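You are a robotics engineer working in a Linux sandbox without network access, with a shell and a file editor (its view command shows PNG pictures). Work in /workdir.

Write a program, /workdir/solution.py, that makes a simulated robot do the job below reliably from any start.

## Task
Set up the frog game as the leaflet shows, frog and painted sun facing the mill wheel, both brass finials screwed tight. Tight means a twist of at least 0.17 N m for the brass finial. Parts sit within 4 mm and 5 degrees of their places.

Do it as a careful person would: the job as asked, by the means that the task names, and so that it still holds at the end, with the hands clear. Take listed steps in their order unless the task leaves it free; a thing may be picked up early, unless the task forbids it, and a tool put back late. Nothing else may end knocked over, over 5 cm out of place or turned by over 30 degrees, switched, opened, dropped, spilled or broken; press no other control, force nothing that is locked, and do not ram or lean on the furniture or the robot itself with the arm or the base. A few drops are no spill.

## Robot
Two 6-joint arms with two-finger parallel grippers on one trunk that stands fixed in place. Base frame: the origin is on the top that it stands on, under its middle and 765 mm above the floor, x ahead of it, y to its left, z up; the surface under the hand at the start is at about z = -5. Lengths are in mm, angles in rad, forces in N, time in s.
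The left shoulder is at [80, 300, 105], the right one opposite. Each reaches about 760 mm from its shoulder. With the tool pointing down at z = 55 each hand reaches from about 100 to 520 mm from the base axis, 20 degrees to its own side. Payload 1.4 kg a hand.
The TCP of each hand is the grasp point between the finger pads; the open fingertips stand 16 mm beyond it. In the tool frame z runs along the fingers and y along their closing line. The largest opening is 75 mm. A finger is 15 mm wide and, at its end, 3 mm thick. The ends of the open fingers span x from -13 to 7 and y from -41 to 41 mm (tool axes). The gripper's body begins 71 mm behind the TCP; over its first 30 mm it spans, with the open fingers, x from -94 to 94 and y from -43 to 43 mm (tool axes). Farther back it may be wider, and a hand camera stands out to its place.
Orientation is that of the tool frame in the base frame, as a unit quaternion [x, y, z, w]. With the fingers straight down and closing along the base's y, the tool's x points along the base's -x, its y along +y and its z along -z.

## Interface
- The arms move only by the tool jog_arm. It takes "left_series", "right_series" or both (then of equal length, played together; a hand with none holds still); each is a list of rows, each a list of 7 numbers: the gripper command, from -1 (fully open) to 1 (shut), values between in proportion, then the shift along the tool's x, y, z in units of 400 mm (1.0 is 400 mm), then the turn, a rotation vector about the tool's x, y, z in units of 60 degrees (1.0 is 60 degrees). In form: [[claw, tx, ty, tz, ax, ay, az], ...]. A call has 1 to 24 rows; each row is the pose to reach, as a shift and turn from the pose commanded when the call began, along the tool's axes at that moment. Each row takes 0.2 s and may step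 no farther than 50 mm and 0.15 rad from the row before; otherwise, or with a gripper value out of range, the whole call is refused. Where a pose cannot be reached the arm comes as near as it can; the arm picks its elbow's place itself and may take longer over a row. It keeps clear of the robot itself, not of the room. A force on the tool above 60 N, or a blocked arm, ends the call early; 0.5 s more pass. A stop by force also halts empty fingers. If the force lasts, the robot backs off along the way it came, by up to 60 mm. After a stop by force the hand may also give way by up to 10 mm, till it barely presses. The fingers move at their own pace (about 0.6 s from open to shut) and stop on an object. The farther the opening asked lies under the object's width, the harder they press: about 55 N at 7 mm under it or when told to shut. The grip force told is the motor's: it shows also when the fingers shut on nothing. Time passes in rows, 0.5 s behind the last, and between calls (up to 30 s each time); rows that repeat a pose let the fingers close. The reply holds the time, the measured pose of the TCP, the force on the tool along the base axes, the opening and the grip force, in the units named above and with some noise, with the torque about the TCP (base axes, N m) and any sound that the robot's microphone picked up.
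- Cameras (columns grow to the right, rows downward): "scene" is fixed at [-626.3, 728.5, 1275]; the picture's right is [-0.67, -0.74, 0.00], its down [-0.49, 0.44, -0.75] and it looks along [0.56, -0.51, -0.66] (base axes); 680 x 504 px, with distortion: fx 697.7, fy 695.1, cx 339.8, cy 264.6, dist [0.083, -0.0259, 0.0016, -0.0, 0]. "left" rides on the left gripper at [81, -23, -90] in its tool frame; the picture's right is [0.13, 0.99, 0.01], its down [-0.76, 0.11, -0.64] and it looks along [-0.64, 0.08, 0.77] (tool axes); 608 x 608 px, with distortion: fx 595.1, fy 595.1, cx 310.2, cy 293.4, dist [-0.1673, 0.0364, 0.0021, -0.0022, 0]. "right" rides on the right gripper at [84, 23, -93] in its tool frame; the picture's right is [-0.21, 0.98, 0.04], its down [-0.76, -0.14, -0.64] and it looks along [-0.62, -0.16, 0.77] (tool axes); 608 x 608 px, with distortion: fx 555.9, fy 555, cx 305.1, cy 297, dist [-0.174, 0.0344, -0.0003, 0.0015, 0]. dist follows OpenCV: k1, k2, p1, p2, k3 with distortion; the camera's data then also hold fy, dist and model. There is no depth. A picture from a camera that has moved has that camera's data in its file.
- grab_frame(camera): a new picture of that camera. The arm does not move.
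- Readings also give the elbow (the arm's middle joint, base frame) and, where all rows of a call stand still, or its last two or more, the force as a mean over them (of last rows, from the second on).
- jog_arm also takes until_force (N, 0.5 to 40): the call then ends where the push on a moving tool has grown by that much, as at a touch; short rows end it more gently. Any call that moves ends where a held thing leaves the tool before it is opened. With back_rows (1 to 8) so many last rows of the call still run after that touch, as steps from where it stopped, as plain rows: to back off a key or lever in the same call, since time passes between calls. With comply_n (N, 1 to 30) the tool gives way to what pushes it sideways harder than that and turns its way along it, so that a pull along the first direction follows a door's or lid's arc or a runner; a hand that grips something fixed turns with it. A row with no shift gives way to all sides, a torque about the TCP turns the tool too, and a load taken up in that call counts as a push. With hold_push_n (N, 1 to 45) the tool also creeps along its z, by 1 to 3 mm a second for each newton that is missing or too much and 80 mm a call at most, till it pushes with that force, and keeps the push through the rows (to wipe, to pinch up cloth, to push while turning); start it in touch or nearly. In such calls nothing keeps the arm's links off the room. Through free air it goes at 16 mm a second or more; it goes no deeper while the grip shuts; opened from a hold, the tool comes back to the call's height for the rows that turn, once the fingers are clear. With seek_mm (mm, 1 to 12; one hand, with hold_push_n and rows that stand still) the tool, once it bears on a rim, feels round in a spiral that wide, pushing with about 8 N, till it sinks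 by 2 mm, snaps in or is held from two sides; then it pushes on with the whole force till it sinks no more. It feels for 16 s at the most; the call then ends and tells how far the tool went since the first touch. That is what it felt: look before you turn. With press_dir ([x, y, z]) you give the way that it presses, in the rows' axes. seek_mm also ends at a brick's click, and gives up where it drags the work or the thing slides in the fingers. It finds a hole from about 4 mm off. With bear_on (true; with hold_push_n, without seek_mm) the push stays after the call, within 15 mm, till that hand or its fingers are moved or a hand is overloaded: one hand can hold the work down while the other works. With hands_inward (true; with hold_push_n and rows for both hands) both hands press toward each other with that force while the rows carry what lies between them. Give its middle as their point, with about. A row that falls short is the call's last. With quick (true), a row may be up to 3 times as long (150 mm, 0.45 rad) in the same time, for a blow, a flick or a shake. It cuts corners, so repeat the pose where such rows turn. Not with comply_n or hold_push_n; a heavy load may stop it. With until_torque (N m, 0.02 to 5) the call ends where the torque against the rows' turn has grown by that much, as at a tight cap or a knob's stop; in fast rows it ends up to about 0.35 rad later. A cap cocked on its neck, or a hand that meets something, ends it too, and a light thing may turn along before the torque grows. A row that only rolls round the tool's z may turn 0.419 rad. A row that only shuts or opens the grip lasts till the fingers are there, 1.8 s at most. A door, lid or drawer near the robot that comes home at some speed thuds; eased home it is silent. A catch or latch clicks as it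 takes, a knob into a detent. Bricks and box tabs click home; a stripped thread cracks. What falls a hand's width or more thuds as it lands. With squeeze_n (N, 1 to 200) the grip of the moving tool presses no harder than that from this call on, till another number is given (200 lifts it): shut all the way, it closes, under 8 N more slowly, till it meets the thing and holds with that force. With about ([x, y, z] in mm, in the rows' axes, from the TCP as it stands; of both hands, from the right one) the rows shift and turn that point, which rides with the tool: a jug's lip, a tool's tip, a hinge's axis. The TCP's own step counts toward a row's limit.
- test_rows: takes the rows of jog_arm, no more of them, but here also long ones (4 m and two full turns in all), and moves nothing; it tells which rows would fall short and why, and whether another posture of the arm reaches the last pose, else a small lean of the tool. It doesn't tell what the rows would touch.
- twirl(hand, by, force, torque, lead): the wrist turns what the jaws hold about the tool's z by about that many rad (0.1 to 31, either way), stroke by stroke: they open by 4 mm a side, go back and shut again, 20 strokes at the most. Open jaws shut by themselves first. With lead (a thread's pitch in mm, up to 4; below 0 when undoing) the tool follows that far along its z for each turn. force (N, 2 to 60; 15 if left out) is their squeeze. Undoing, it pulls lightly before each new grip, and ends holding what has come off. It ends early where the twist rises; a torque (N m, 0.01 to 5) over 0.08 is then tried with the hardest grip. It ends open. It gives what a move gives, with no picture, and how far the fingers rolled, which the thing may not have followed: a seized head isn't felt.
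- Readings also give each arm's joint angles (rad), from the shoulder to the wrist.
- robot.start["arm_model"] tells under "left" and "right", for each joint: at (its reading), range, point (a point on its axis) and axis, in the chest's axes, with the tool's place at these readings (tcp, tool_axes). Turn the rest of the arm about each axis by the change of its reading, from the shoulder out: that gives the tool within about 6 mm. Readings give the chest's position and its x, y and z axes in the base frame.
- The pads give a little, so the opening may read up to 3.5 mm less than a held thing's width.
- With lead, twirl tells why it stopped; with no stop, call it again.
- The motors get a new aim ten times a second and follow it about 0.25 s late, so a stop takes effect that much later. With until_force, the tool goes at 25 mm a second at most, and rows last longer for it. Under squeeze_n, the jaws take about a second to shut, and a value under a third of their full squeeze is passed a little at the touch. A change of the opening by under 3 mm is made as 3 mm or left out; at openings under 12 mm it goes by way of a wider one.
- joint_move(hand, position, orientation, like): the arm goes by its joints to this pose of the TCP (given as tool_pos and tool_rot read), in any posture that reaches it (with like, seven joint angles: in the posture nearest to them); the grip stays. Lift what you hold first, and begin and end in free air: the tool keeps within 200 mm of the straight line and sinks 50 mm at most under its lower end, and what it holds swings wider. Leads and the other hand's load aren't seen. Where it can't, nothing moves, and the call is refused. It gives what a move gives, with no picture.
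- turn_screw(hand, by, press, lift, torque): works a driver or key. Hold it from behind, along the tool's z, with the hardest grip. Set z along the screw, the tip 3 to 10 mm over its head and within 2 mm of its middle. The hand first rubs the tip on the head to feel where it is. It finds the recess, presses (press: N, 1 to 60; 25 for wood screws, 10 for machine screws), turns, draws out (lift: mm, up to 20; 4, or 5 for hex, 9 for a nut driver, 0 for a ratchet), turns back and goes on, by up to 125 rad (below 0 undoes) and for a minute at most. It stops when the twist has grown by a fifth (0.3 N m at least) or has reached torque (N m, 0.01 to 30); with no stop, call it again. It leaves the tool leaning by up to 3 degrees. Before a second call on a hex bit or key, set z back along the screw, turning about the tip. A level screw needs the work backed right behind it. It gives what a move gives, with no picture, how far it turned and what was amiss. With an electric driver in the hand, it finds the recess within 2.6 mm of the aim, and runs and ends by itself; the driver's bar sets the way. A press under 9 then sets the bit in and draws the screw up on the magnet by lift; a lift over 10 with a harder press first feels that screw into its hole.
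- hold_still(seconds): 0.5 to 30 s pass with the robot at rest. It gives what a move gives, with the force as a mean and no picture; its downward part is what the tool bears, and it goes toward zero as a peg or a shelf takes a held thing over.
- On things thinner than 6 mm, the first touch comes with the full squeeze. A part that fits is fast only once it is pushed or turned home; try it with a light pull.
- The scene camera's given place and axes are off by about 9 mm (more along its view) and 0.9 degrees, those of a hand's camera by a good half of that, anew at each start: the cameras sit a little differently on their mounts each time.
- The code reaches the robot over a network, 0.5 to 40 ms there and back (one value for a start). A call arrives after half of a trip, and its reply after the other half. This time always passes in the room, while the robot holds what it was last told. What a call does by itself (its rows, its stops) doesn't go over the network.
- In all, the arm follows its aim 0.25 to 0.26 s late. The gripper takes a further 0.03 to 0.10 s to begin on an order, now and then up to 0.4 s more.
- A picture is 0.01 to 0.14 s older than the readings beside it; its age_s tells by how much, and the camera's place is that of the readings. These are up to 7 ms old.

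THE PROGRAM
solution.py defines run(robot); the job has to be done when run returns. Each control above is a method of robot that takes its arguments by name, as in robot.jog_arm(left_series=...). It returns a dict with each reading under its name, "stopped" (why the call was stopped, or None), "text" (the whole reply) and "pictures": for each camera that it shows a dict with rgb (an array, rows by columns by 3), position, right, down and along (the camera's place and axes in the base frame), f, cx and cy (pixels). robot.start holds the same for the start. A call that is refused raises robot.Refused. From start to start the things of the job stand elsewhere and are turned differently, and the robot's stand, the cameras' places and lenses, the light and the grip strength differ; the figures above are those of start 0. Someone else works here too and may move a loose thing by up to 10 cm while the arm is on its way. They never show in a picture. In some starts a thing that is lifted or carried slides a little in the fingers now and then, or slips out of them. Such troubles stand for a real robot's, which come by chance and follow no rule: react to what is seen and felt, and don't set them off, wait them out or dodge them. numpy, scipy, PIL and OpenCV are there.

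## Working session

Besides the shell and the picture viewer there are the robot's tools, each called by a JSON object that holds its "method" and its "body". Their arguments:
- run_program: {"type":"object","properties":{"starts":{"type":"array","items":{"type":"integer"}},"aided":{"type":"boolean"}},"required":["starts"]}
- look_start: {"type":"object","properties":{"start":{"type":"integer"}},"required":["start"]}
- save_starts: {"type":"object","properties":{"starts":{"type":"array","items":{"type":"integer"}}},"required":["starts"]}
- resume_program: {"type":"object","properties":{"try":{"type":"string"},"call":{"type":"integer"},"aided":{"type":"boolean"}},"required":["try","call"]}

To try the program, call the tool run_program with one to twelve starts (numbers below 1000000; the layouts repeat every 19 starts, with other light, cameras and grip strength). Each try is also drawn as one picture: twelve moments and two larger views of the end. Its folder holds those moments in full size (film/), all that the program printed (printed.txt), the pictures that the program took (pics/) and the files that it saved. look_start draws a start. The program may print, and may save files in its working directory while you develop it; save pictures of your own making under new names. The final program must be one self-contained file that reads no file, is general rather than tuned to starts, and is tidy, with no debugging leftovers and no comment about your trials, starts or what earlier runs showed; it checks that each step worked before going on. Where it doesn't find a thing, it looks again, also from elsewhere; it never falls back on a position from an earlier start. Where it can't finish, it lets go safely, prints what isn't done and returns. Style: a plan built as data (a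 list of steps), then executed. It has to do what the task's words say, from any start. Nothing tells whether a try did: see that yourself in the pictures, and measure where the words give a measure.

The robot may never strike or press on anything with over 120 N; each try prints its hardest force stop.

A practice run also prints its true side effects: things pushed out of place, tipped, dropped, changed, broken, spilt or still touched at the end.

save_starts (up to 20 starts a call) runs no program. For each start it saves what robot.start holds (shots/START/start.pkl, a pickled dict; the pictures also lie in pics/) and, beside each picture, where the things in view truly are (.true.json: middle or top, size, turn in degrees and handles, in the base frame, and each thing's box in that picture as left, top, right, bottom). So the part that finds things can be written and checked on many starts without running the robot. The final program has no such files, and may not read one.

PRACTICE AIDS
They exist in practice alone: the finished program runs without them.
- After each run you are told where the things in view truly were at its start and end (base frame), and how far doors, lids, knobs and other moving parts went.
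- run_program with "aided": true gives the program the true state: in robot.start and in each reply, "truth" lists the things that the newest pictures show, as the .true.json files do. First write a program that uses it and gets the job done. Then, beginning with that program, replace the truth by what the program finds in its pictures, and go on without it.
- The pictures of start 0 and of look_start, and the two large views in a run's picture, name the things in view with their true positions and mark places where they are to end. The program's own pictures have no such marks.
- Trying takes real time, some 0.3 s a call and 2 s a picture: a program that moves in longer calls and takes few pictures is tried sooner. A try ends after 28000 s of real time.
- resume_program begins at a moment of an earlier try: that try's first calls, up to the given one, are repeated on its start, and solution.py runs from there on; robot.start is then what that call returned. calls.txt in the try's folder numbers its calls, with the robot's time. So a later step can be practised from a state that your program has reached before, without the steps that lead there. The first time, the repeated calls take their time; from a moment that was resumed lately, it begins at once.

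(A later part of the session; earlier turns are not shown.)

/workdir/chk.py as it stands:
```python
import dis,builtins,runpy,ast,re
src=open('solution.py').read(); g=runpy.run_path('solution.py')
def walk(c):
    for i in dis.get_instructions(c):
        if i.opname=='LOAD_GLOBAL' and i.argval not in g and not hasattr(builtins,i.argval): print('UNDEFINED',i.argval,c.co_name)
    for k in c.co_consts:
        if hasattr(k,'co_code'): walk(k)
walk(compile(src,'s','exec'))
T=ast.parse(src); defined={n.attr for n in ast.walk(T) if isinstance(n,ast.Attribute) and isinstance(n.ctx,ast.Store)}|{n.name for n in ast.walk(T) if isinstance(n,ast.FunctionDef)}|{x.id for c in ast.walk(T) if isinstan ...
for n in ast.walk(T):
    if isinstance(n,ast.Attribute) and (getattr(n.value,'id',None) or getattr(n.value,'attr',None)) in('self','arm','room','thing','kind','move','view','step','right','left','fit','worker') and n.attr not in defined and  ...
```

{"method": "run_program", "body": {"starts": [58,59,60,61,63,64,65,67,70,71], "aided": true}}

```text
start 58: the program ran to its end; ended at 2656 s after 1326 calls; force stops 0; side effects: none; picture: runs/050_start58/film.png
truly, at the start (base frame, mm): frog game cabinet middle [439.0, -249.0, 31.0], turned -98.0 degrees; grooved post middle [267.0, -34.0, 78.0], turned 88.0 degrees; side fence middle [340.0, 84.0, 64.0], turned -92.0 degrees; mill fork middle [380.0, -435.0, 34.0], turned 88.0 degrees; arched bridge middle [214.0, -658.0, 17.0], turned 60.0 degrees; grooved post middle [407.0, -38.0, 78.0], turned 88.0 degrees; side fence middle [338.0, 24.0, 64.0], turned -92.0 degrees; mill fork middle [367.0, -517.0, 35.0], turned 180.0 degrees; arched bridge middle [476.0, -636.0, 17.0], turned -3.0 degrees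; sun panel middle [342.0, 144.0, 77.0], turned 178.0 degrees; mill wheel middle [345.0, -660.0, 25.0], turned 146.0 degrees; brass frog middle [513.0, -569.0, 42.0], turned -38.0 degrees; brass finial middle [358.0, -570.0, 25.0], turned -170.0 degrees; brass finial middle [407.0, -501.0, 25.0], turned 26.0 degrees; crown capper middle [387.0, 438.0, 185.0], turned 0.0 degrees; unsealed sauce bottle middle [567.0, 286.0, 107.0], turned -26.0 degrees
truly, at the end (base frame, mm): frog game cabinet middle [439.0, -249.0, 31.0], turned -98.0 degrees; grooved post middle [531.0, -388.0, 102.0], turned -9.0 degrees; side fence middle [477.0, -128.0, 103.0], turned -98.0 degrees; mill fork middle [351.0, -265.0, 73.0], turned 82.0 degrees; arched bridge middle [344.0, -317.0, 74.0], turned 82.0 degrees; grooved post middle [565.0, -140.0, 102.0], turned 82.0 degrees; side fence middle [443.0, -376.0, 103.0], turned -98.0 degrees; mill fork middle [358.0, -211.0, 73.0], turned -98.0 degrees; arched bridge middle [366.0, -158.0, 74.0], turned 82.0 degrees; sun panel middle [548.0, -264.0, 124.0], turned -98.0 degrees; mill wheel middle [355.0, -237.0, 86.0], turned 82.0 degrees; brass frog middle [436.0, -249.0, 81.0], turned -98.0 degrees; brass finial middle [565.0, -140.0, 178.0], turned -159.0 degrees; brass finial middle [531.0, -388.0, 178.0], turned 0.0 degrees; frog board middle [357.0, -547.0, 16.0], turned -90.0 degrees; fence board middle [340.0, 54.0, 19.0], turned -92.0 degrees
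truly, parts that move: capper bell slides from 0 (shut) to 20 (open) mm: -0 at the start, -0 to -0 on the way, -0 at the end; capper lever turns from -80 (shut) to 20 (open) degrees: -80 at the start, -80 to -80 on the way, -80 at the end
review []

start 59: the program ran to its end; ended at 2711 s after 1448 calls; force stops 0; side effects: none; picture: runs/050_start59/film.png
truly, at the start (base frame, mm): frog game cabinet middle [472.0, -211.0, 27.0], turned -85.0 degrees; grooved post middle [302.0, -34.0, 74.0], turned 95.0 degrees; side fence middle [362.0, 91.0, 60.0], turned -85.0 degrees; mill fork middle [412.0, -407.0, 31.0], turned -85.0 degrees; arched bridge middle [224.0, -601.0, 20.0], turned -71.0 degrees; grooved post middle [442.0, -23.0, 74.0], turned 8.0 degrees; side fence middle [367.0, 31.0, 60.0], turned -85.0 degrees; mill fork middle [395.0, -474.0, 30.0], turned -166.0 degrees; arched bridge middle [350.0, -611.0, 13.0], turned -15.0 degrees; sun panel middle [358.0, 151.0, 73.0], turned 5.0 degrees; mill wheel middle [470.0, -469.0, 21.0], turned 95.0 degrees; brass frog middle [364.0, -430.0, 38.0], turned 103.0 degrees; brass finial middle [514.0, -530.0, 21.0], turned 124.0 degrees; brass finial middle [538.0, -433.0, 21.0], turned -150.0 degrees; unsealed sauce bottle middle [593.0, 288.0, 103.0], turned 53.0 degrees; crown capper middle [361.0, 487.0, 181.0], turned 5.0 degrees
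truly, at the end (base frame, mm): frog game cabinet middle [472.0, -211.0, 27.0], turned -85.0 degrees; grooved post middle [591.0, -328.0, 98.0], turned 94.0 degrees; side fence middle [483.0, -85.0, 99.0], turned -85.0 degrees; mill fork middle [389.0, -245.0, 69.0], turned -86.0 degrees; arched bridge middle [393.0, -297.0, 70.0], turned -86.0 degrees; grooved post middle [572.0, -78.0, 98.0], turned 3.0 degrees; side fence middle [502.0, -334.0, 99.0], turned -85.0 degrees; mill fork middle [385.0, -191.0, 69.0], turned -86.0 degrees; arched bridge middle [381.0, -138.0, 70.0], turned 94.0 degrees; sun panel middle [582.0, -203.0, 120.0], turned -85.0 degrees; mill wheel middle [387.0, -216.0, 82.0], turned 95.0 degrees; brass frog middle [469.0, -212.0, 77.0], turned -86.0 degrees; brass finial middle [572.0, -78.0, 174.0], turned -163.0 degrees; brass finial middle [591.0, -328.0, 174.0], turned -158.0 degrees; capper bell middle [363.0, 472.0, 261.0], slid to -0.0 (shut 0.0, open 20.0); crown capper middle [361.0, 487.0, 181.0], turned 5.0 degrees
truly, parts that move: capper bell slides from 0 (shut) to 20 (open) mm: -0 at the start, -0 to -0 on the way, -0 at the end
review ['the mill wheel']

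start 60: the program ran to its end; ended at 2445 s after 1226 calls; force stops 0; side effects: none; picture: runs/050_start60/film.png
truly, at the start (base frame, mm): frog game cabinet middle [400.0, -336.0, 27.0], turned -96.0 degrees; grooved post middle [272.0, -115.0, 75.0], turned -171.0 degrees; side fence middle [334.0, 9.0, 61.0], turned -86.0 degrees; mill fork middle [306.0, -518.0, 31.0], turned -96.0 degrees; arched bridge middle [123.0, -633.0, 13.0], turned 61.0 degrees; grooved post middle [412.0, -106.0, 75.0], turned 94.0 degrees; side fence middle [338.0, -50.0, 61.0], turned -86.0 degrees; mill fork middle [275.0, -563.0, 30.0], turned -74.0 degrees; arched bridge middle [223.0, -542.0, 31.0], turned 68.0 degrees; sun panel middle [330.0, 69.0, 74.0], turned 4.0 degrees; mill wheel middle [419.0, -655.0, 21.0], turned 159.0 degrees; brass frog middle [206.0, -457.0, 30.0], turned 46.0 degrees; brass finial middle [490.0, -572.0, 10.0], turned 84.0 degrees; brass finial middle [284.0, -691.0, 21.0], turned -104.0 degrees; crown capper middle [424.0, 372.0, 181.0], turned -3.0 degrees; frog board middle [287.0, -606.0, 13.0], turned -96.0 degrees
truly, at the end (base frame, mm): frog game cabinet middle [400.0, -336.0, 27.0], turned -96.0 degrees; grooved post middle [497.0, -471.0, 99.0], turned 173.0 degrees; side fence middle [432.0, -213.0, 100.0], turned -96.0 degrees; mill fork middle [313.0, -354.0, 69.0], turned -96.0 degrees; arched bridge middle [323.0, -248.0, 71.0], turned 84.0 degrees; grooved post middle [521.0, -222.0, 99.0], turned 83.0 degrees; side fence middle [408.0, -462.0, 100.0], turned -95.0 degrees; mill fork middle [318.0, -300.0, 69.0], turned -96.0 degrees; arched bridge middle [307.0, -407.0, 71.0], turned 84.0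 degrees; sun panel middle [509.0, -347.0, 121.0], turned -95.0 degrees; mill wheel middle [316.0, -327.0, 82.0], turned -96.0 degrees; brass frog middle [397.0, -336.0, 78.0], turned -96.0 degrees; brass finial middle [521.0, -222.0, 174.0], turned 38.0 degrees; brass finial middle [497.0, -471.0, 174.0], turned -66.0 degrees; crown capper middle [424.0, 372.0, 181.0], turned -3.0 degrees; fence board middle [336.0, -21.0, 16.0], turned -86.0 degrees
truly, parts that move: capper bell slides from 0 (shut) to 20 (open) mm: -0 at the start, -0 to -0 on the way, -0 at the end
review []

start 61: the program ran to its end; ended at 1061 s after 530 calls; force stops 0; side effects: none; picture: runs/050_start61/film.png
truly, at the start (base frame, mm): frog game cabinet middle [377.0, -324.0, 31.0], turned -98.0 degrees; grooved post middle [222.0, -103.0, 79.0], turned -90.0 degrees; side fence middle [290.0, 18.0, 65.0], turned -90.0 degrees; mill fork middle [257.0, -498.0, 34.0], turned 171.0 degrees; arched bridge middle [52.0, -636.0, 25.0], turned -123.0 degrees; grooved post middle [362.0, -102.0, 79.0], turned 90.0 degrees; side fence middle [291.0, -42.0, 65.0], turned -90.0 degrees; mill fork middle [267.0, -561.0, 35.0], turned -107.0 degrees; arched bridge middle [272.0, -598.0, 17.0], turned 21.0 degrees; sun panel middle [290.0, 78.0, 78.0], turned -180.0 degrees; mill wheel middle [392.0, -625.0, 25.0], turned -133.0 degrees; brass frog middle [175.0, -441.0, 34.0], turned 10.0 degrees; brass finial middle [461.0, -548.0, 13.0], turned 82.0 degrees; brass finial middle [374.0, -709.0, 25.0], turned 55.0 degrees; crown capper middle [422.0, 381.0, 185.0], turned -8.0 degrees; frog board middle [253.0, -589.0, 17.0], turned -98.0 degrees
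truly, at the end (base frame, mm): frog game cabinet middle [377.0, -324.0, 31.0], turned -98.0 degrees; grooved post middle [222.0, -103.0, 79.0], turned -90.0 degrees; side fence middle [290.0, 18.0, 65.0], turned -90.0 degrees; mill fork middle [289.0, -339.0, 73.0], turned -98.0 degrees; arched bridge middle [52.0, -636.0, 25.0], turned -123.0 degrees; grooved post middle [362.0, -102.0, 79.0], turned 90.0 degrees; side fence middle [291.0, -42.0, 65.0], turned -90.0 degrees; mill fork middle [297.0, -286.0, 73.0], turned -98.0 degrees; arched bridge middle [272.0, -598.0, 17.0], turned 21.0 degrees; sun panel middle [290.0, 78.0, 78.0], turned -180.0 degrees; mill wheel middle [293.0, -312.0, 86.0], turned -98.0 degrees; brass frog middle [374.0, -324.0, 82.0], turned -99.0 degrees; brass finial middle [461.0, -548.0, 13.0], turned 82.0 degrees; brass finial middle [374.0, -709.0, 25.0], turned 55.0 degrees; capper bell middle [420.0, 367.0, 265.0], slid to -0.0 (shut 0.0, open 20.0); crown capper middle [422.0, 381.0, 185.0], turned -8.0 degrees
truly, parts that move: capper bell slides from 0 (shut) to 20 (open) mm: -0 at the start, -0 to -0 on the way, -0 at the end; capper lever turns from -80 (shut) to 20 (open) degrees: -80 at the start, -80 to -80 on the way, -80 at the end
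FAILED 4 no grip brings the bridge to its place

start 63: the program ran to its end; ended at 2638 s after 1357 calls; force stops 0; side effects: none; picture: runs/050_start63/film.png
truly, at the start (base frame, mm): frog game cabinet middle [431.0, -278.0, 28.0], turned -89.0 degrees; grooved post middle [243.0, -93.0, 75.0], turned 95.0 degrees; side fence middle [302.0, 32.0, 61.0], turned -85.0 degrees; mill fork middle [336.0, -469.0, 31.0], turned 113.0 degrees; arched bridge middle [173.0, -665.0, 10.0], turned -164.0 degrees; grooved post middle [382.0, -82.0, 75.0], turned -1.0 degrees; side fence middle [307.0, -27.0, 61.0], turned -85.0 degrees; mill fork middle [362.0, -530.0, 32.0], turned -89.0 degrees; arched bridge middle [403.0, -589.0, 14.0], turned -89.0 degrees; sun panel middle [298.0, 92.0, 74.0], turned -175.0 degrees; mill wheel middle [386.0, -674.0, 21.0], turned 176.0 degrees; brass frog middle [251.0, -373.0, 28.0], turned 160.0 degrees; brass finial middle [476.0, -649.0, 22.0], turned 42.0 degrees; brass finial middle [453.0, -509.0, 22.0], turned 78.0 degrees; unsealed sauce bottle middle [511.0, 216.0, 104.0], turned 42.0 degrees; crown capper middle [362.0, 426.0, 182.0], turned 1.0 degrees
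truly, at the end (base frame, mm): frog game cabinet middle [432.0, -278.0, 28.0], turned -89.0 degrees; grooved post middle [544.0, -401.0, 99.0], turned 91.0 degrees; side fence middle [449.0, -152.0, 100.0], turned -89.0 degrees; mill fork middle [347.0, -307.0, 70.0], turned 91.0 degrees; arched bridge middle [345.0, -199.0, 71.0], turned 91.0 degrees; grooved post middle [539.0, -151.0, 99.0], turned 1.0 degrees; side fence middle [455.0, -403.0, 100.0], turned -89.0 degrees; mill fork middle [346.0, -253.0, 70.0], turned -89.0 degrees; arched bridge middle [348.0, -360.0, 71.0], turned 91.0 degrees; sun panel middle [542.0, -276.0, 121.0], turned -89.0 degrees; mill wheel middle [347.0, -279.0, 83.0], turned 91.0 degrees; brass frog middle [429.0, -278.0, 78.0], turned -89.0 degrees; brass finial middle [539.0, -151.0, 175.0], turned 102.0 degrees; brass finial middle [544.0, -401.0, 175.0], turned 73.0 degrees; fence board middle [305.0, 2.0, 16.0], turned -85.0 degrees; frog board middle [352.0, -560.0, 13.0], turned -89.0 degrees
truly, parts that move: capper bell slides from 0 (shut) to 20 (open) mm: -0 at the start, -0 to -0 on the way, -0 at the end
review []

start 64: the program ran to its end; ended at 2700 s after 1382 calls; force stops 0; side effects: none; picture: runs/050_start64/film.png
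truly, at the start (base frame, mm): frog game cabinet middle [451.0, -186.0, 27.0], turned -86.0 degrees; grooved post middle [274.0, 9.0, 75.0], turned 96.0 degrees; side fence middle [330.0, 136.0, 61.0], turned -84.0 degrees; mill fork middle [391.0, -381.0, 31.0], turned -93.0 degrees; arched bridge middle [253.0, -611.0, 13.0], turned -159.0 degrees; grooved post middle [414.0, 25.0, 75.0], turned 3.0 degrees; side fence middle [337.0, 77.0, 61.0], turned -84.0 degrees; mill fork middle [396.0, -441.0, 31.0], turned -94.0 degrees; arched bridge middle [405.0, -496.0, 13.0], turned -85.0 degrees; sun panel middle [324.0, 196.0, 74.0], turned -174.0 degrees; mill wheel middle [505.0, -570.0, 21.0], turned 165.0 degrees; brass frog middle [343.0, -593.0, 39.0], turned -127.0 degrees; brass finial middle [541.0, -477.0, 21.0], turned 175.0 degrees; brass finial middle [532.0, -417.0, 21.0], turned -178.0 degrees; unsealed sauce bottle middle [581.0, 368.0, 104.0], turned -12.0 degrees; fence board middle [334.0, 106.0, 16.0], turned -84.0 degrees
truly, at the end (base frame, mm): frog game cabinet middle [451.0, -186.0, 27.0], turned -86.0 degrees; grooved post middle [571.0, -303.0, 99.0], turned 4.0 degrees; side fence middle [462.0, -60.0, 100.0], turned -86.0 degrees; mill fork middle [369.0, -220.0, 69.0], turned -86.0 degrees; arched bridge middle [361.0, -113.0, 71.0], turned -86.0 degrees; grooved post middle [551.0, -53.0, 99.0], turned 4.0 degrees; side fence middle [481.0, -309.0, 100.0], turned -85.0 degrees; mill fork middle [365.0, -166.0, 69.0], turned -86.0 degrees; arched bridge middle [373.0, -273.0, 71.0], turned 95.0 degrees; sun panel middle [561.0, -178.0, 121.0], turned -85.0 degrees; mill wheel middle [367.0, -193.0, 82.0], turned 94.0 degrees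; brass frog middle [448.0, -186.0, 78.0], turned -86.0 degrees; brass finial middle [551.0, -53.0, 174.0], turned -135.0 degrees; brass finial middle [571.0, -303.0, 174.0], turned 179.0 degrees; capper bell middle [343.0, 497.0, 262.0], slid to -0.0 (shut 0.0, open 20.0); crown capper middle [342.0, 512.0, 181.0], turned 4.0 degrees
truly, parts that move: capper bell slides from 0 (shut) to 20 (open) mm: -0 at the start, -0 to -0 on the way, -0 at the end
review ['the left fence']

start 65: the program ran to its end; ended at 3159 s after 1665 calls; force stops 0; side effects: none; picture: runs/050_start65/film.png
truly, at the start (base frame, mm): frog game cabinet middle [448.0, -241.0, 27.0], turned -89.0 degrees; grooved post middle [298.0, -33.0, 74.0], turned 4.0 degrees; side fence middle [347.0, 97.0, 60.0], turned -81.0 degrees; mill fork middle [375.0, -432.0, 31.0], turned -89.0 degrees; arched bridge middle [186.0, -638.0, 9.0], turned -35.0 degrees; grooved post middle [436.0, -10.0, 74.0], turned 6.0 degrees; side fence middle [357.0, 38.0, 60.0], turned -81.0 degrees; mill fork middle [376.0, -492.0, 31.0], turned -89.0 degrees; arched bridge middle [442.0, -514.0, 13.0], turned 41.0 degrees; sun panel middle [338.0, 156.0, 73.0], turned 9.0 degrees; mill wheel middle [467.0, -594.0, 20.0], turned -125.0 degrees; brass frog middle [295.0, -519.0, 38.0], turned 56.0 degrees; brass finial middle [245.0, -416.0, 21.0], turned -5.0 degrees; brass finial middle [531.0, -536.0, 21.0], turned -42.0 degrees; unsealed sauce bottle middle [532.0, 306.0, 103.0], turned 54.0 degrees; crown capper middle [384.0, 463.0, 181.0], turned 1.0 degrees
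truly, at the end (base frame, mm): frog game cabinet middle [448.0, -241.0, 27.0], turned -89.0 degrees; grooved post middle [560.0, -365.0, 98.0], turned 1.0 degrees; side fence middle [467.0, -115.0, 99.0], turned -89.0 degrees; mill fork middle [364.0, -269.0, 69.0], turned -89.0 degrees; arched bridge middle [365.0, -322.0, 70.0], turned 91.0 degrees; grooved post middle [556.0, -114.0, 98.0], turned -90.0 degrees; side fence middle [471.0, -366.0, 99.0], turned -89.0 degrees; mill fork middle [363.0, -215.0, 69.0], turned -88.0 degrees; arched bridge middle [363.0, -162.0, 70.0], turned 91.0 degrees; sun panel middle [558.0, -240.0, 120.0], turned -89.0 degrees; mill wheel middle [363.0, -240.0, 82.0], turned 92.0 degrees; brass frog middle [445.0, -241.0, 77.0], turned -89.0 degrees; brass finial middle [560.0, -365.0, 174.0], turned 77.0 degrees; brass finial middle [556.0, -114.0, 174.0], turned 9.0 degrees; crown capper middle [384.0, 463.0, 181.0], turned 1.0 degrees; frog board middle [367.0, -522.0, 12.0], turned -89.0 degrees
truly, parts that move: capper bell slides from 0 (shut) to 20 (open) mm: -0 at the start, -0 to -0 on the way, -0 at the end
review []

start 67: the program ran to its end; ended at 2466 s after 1264 calls; force stops 0; side effects: none; picture: runs/050_start67/film.png
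truly, at the start (base frame, mm): frog game cabinet middle [404.0, -251.0, 30.0], turned -94.0 degrees; grooved post middle [273.0, -46.0, 78.0], turned -91.0 degrees; side fence middle [344.0, 73.0, 64.0], turned -91.0 degrees; mill fork middle [315.0, -435.0, 34.0], turned -86.0 degrees; arched bridge middle [121.0, -635.0, 24.0], turned 140.0 degrees; grooved post middle [413.0, -48.0, 78.0], turned -176.0 degrees; side fence middle [343.0, 13.0, 64.0], turned -91.0 degrees; mill fork middle [311.0, -495.0, 34.0], turned -94.0 degrees; arched bridge middle [251.0, -641.0, 16.0], turned 138.0 degrees; sun panel middle [345.0, 133.0, 77.0], turned -1.0 degrees; mill wheel middle [302.0, -552.0, 24.0], turned -94.0 degrees; brass frog middle [248.0, -422.0, 42.0], turned 112.0 degrees; brass finial middle [403.0, -590.0, 24.0], turned 21.0 degrees; crown capper middle [402.0, 456.0, 184.0], turned -4.0 degrees; unsealed sauce bottle middle [552.0, 213.0, 106.0], turned -37.0 degrees; frog board middle [299.0, -524.0, 16.0], turned -94.0 degrees
truly, at the end (base frame, mm): frog game cabinet middle [404.0, -251.0, 30.0], turned -94.0 degrees; grooved post middle [505.0, -384.0, 102.0], turned 176.0 degrees; side fence middle [434.0, -128.0, 103.0], turned -94.0 degrees; mill fork middle [318.0, -272.0, 72.0], turned -94.0 degrees; arched bridge middle [326.0, -166.0, 74.0], turned -94.0 degrees; grooved post middle [523.0, -135.0, 102.0], turned 175.0 degrees; side fence middle [416.0, -377.0, 103.0], turned -94.0 degrees; mill fork middle [322.0, -218.0, 72.0], turned -94.0 degrees; arched bridge middle [314.0, -325.0, 74.0], turned 86.0 degrees; sun panel middle [514.0, -260.0, 124.0], turned -94.0 degrees; mill wheel middle [320.0, -245.0, 85.0], turned 86.0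 degrees; brass frog middle [401.0, -251.0, 81.0], turned -94.0 degrees; brass finial middle [523.0, -135.0, 177.0], turned 35.0 degrees; brass finial middle [505.0, -384.0, 177.0], turned -102.0 degrees; capper bell middle [400.0, 441.0, 264.0], slid to -0.0 (shut 0.0, open 20.0); crown capper middle [402.0, 456.0, 184.0], turned -4.0 degrees
truly, parts that move: capper bell slides from 0 (shut) to 20 (open) mm: -0 at the start, -0 to -0 on the way, -0 at the end; capper lever turns from -80 (shut) to 20 (open) degrees: -80 at the start, -80 to -80 on the way, -80 at the end
review []

start 70: the program ran to its end; ended at 2462 s after 1217 calls; force stops 0; side effects: none; picture: runs/050_start70/film.png
truly, at the start (base frame, mm): frog game cabinet middle [437.0, -263.0, 23.0], turned -87.0 degrees; grooved post middle [264.0, -73.0, 70.0], turned -76.0 degrees; side fence middle [310.0, 58.0, 56.0], turned -79.0 degrees; mill fork middle [370.0, -463.0, 27.0], turned -88.0 degrees; arched bridge middle [173.0, -671.0, 16.0], turned 112.0 degrees; grooved post middle [401.0, -47.0, 70.0], turned 7.0 degrees; side fence middle [321.0, -1.0, 56.0], turned -79.0 degrees; mill fork middle [372.0, -523.0, 27.0], turned -88.0 degrees; arched bridge middle [420.0, -647.0, 9.0], turned 46.0 degrees; sun panel middle [299.0, 117.0, 69.0], turned -169.0 degrees; mill wheel middle [505.0, -637.0, 17.0], turned -16.0 degrees; brass frog middle [234.0, -441.0, 34.0], turned -80.0 degrees; brass finial middle [445.0, -491.0, 17.0], turned 147.0 degrees; brass finial middle [382.0, -580.0, 17.0], turned 41.0 degrees; crown capper middle [351.0, 432.0, 177.0], turned 2.0 degrees; unsealed sauce bottle middle [579.0, 223.0, 99.0], turned -14.0 degrees
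truly, at the end (base frame, mm): frog game cabinet middle [437.0, -263.0, 23.0], turned -87.0 degrees; grooved post middle [552.0, -383.0, 94.0], turned -89.0 degrees; side fence middle [452.0, -137.0, 95.0], turned -87.0 degrees; mill fork middle [353.0, -294.0, 65.0], turned -87.0 degrees; arched bridge middle [355.0, -346.0, 66.0], turned 93.0 degrees; grooved post middle [541.0, -133.0, 94.0], turned 2.0 degrees; side fence middle [463.0, -386.0, 95.0], turned -87.0 degrees; mill fork middle [351.0, -240.0, 65.0], turned -88.0 degrees; arched bridge middle [348.0, -186.0, 66.0], turned 93.0 degrees; sun panel middle [547.0, -258.0, 116.0], turned -87.0 degrees; mill wheel middle [353.0, -266.0, 78.0], turned 93.0 degrees; brass frog middle [434.0, -263.0, 73.0], turned -87.0 degrees; brass finial middle [541.0, -133.0, 170.0], turned 140.0 degrees; brass finial middle [552.0, -383.0, 170.0], turned 49.0 degrees; frog board middle [364.0, -553.0, 8.0], turned -88.0 degrees; fence board middle [315.0, 29.0, 11.0], turned -79.0 degrees
truly, parts that move: capper bell slides from 0 (shut) to 20 (open) mm: -0 at the start, -0 to -0 on the way, -0 at the end; capper lever turns from -80 (shut) to 20 (open) degrees: -80 at the start, -80 to -80 on the way, -80 at the end
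review []

start 71: the program ran to its end; ended at 1035 s after 487 calls; force stops 0; side effects: none; picture: runs/050_start71/film.png
truly, at the start (base frame, mm): frog game cabinet middle [357.0, -353.0, 30.0], turned -102.0 degrees; grooved post middle [247.0, -134.0, 77.0], turned 163.0 degrees; side fence middle [341.0, -32.0, 63.0], turned -102.0 degrees; mill fork middle [243.0, -522.0, 34.0], turned -102.0 degrees; arched bridge middle [16.0, -673.0, 12.0], turned -34.0 degrees; grooved post middle [384.0, -164.0, 77.0], turned 164.0 degrees; side fence middle [328.0, -90.0, 63.0], turned -102.0 degrees; mill fork middle [254.0, -563.0, 33.0], turned 67.0 degrees; arched bridge middle [148.0, -713.0, 16.0], turned 145.0 degrees; sun panel middle [354.0, 27.0, 76.0], turned -12.0 degrees; mill wheel middle [280.0, -620.0, 23.0], turned -154.0 degrees; brass frog middle [-10.0, -484.0, 20.0], turned 167.0 degrees; brass finial middle [381.0, -557.0, 24.0], turned -134.0 degrees; brass finial middle [275.0, -690.0, 24.0], turned -53.0 degrees; crown capper middle [456.0, 348.0, 184.0], turned -12.0 degrees; capper bell middle [452.0, 333.0, 264.0], slid to -0.0 (shut 0.0, open 20.0)
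truly, at the end (base frame, mm): frog game cabinet middle [357.0, -353.0, 30.0], turned -102.0 degrees; grooved post middle [247.0, -134.0, 77.0], turned 163.0 degrees; side fence middle [341.0, -32.0, 63.0], turned -102.0 degrees; mill fork middle [269.0, -361.0, 72.0], turned -102.0 degrees; arched bridge middle [16.0, -673.0, 12.0], turned -34.0 degrees; grooved post middle [384.0, -164.0, 77.0], turned 164.0 degrees; side fence middle [328.0, -90.0, 63.0], turned -102.0 degrees; mill fork middle [280.0, -308.0, 72.0], turned 78.0 degrees; arched bridge middle [148.0, -713.0, 16.0], turned 145.0 degrees; sun panel middle [354.0, 27.0, 76.0], turned -12.0 degrees; mill wheel middle [275.0, -333.0, 85.0], turned 78.0 degrees; brass frog middle [355.0, -352.0, 80.0], turned -103.0 degrees; brass finial middle [381.0, -557.0, 24.0], turned -134.0 degrees; brass finial middle [275.0, -690.0, 24.0], turned -53.0 degrees; capper bell middle [452.0, 333.0, 264.0], slid to -0.0 (shut 0.0, open 20.0); crown capper middle [456.0, 348.0, 184.0], turned -12.0 degrees
truly, parts that move: capper bell slides from 0 (shut) to 20 (open) mm: -0 at the start, -0 to -0 on the way, -0 at the end; capper lever turns from -80 (shut) to 20 (open) degrees: -80 at the start, -80 to -80 on the way, -80 at the end
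FAILED 4 no grip brings the bridge to its place
```

```bash
cd /workdir; ls; wc -l src/*; ls runs | tail -15; cat b.sh bad.sh lg.sh
```

```text
__pycache__
b.sh
ba.pkl
ba.py
bad.sh
cabfit.py
cam.py
chk.py
crops.py
dev.py
e1.py
e2.py
e3.py
ed.py
ex1.py
ex10.py
ex11.py
ex12.py
ex13.py
ex14.py
ex15.py
ex16.py
ex17.py
ex2.py
ex3.py
ex4.py
ex5.py
ex6.py
ex7.py
ex8.py
ex9.py
exhead.py
fitall.py
frogpose.pkl
kcal.py
kcal2.py
kcal3.py
kin.py
lg.sh
lib.py
mfit.py
mon.sh
mon.txt
mont.py
mv.py
par.sh
pics
runs
shots
sim.py
solution.py
src
src_ctx5
src_ctx9
start0
sv
t1.py
t10.py
t11.py
t12.py
t13.py
t14.py
t15.py
t16.py
t17.py
t18.py
t19.py
t2.py
t20.py
t21.py
t22.py
t23.py
t24.py
t25.py
t26.py
t27.py
t28.py
t29.py
t3.py
t30.py
t31.py
t32.py
t33.py
t34.py
t35.py
t36.py
t37.py
t38.py
t39.py
t4.py
t40.py
t41.py
t42.py
t43.py
t44.py
t45.py
t46.py
t47.py
t48.py
t49.py
t5.py
t50.py
t51.py
t52.py
t53.py
t54.py
t55.py
t56.py
t57.py
t58.py
t59.py
t6.py
t60.py
t61.py
t62.py
t63.py
t64.py
t65.py
t66.py
t67.py
t7.py
t8.py
t9.py
tab.py
tr.py
tru.py
v
vw.py
   115 src/a_base.py
   254 src/b_cam.py
   207 src/b_solid.py
   208 src/c_parts.py
   283 src/d_arm.py
   356 src/e_room.py
   230 src/f_find.py
   289 src/g_scout.py
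   399 src/h_fit.py
   154 src/i_job.py
  2495 total
047_start53
047_start55
047_start56
048_start39
049_start39
050_start58
050_start59
050_start60
050_start61
050_start63
050_start64
050_start65
050_start67
050_start70
050_start71
cd /workdir; cat src/[a-x]_*.py dev.py $1 > solution.py; python3 chk.py
for t in "$@"; do echo "== $t"; grep "TROUBLE\|AGAIN\|CABINET\|LOST\|FAILED\|DEAD\| ! \|Error" runs/$t/log.txt | cut -c1-${W:-170} | head -${N:-14}; done
grep -v "register\| found \|^ \|^$\|^During\|^Trace" runs/$1/log.txt | awk -v a=${2:-0} -v b=${3:-99999} '$1>=a && $1<=b' | cut -c1-${4:-130}
```

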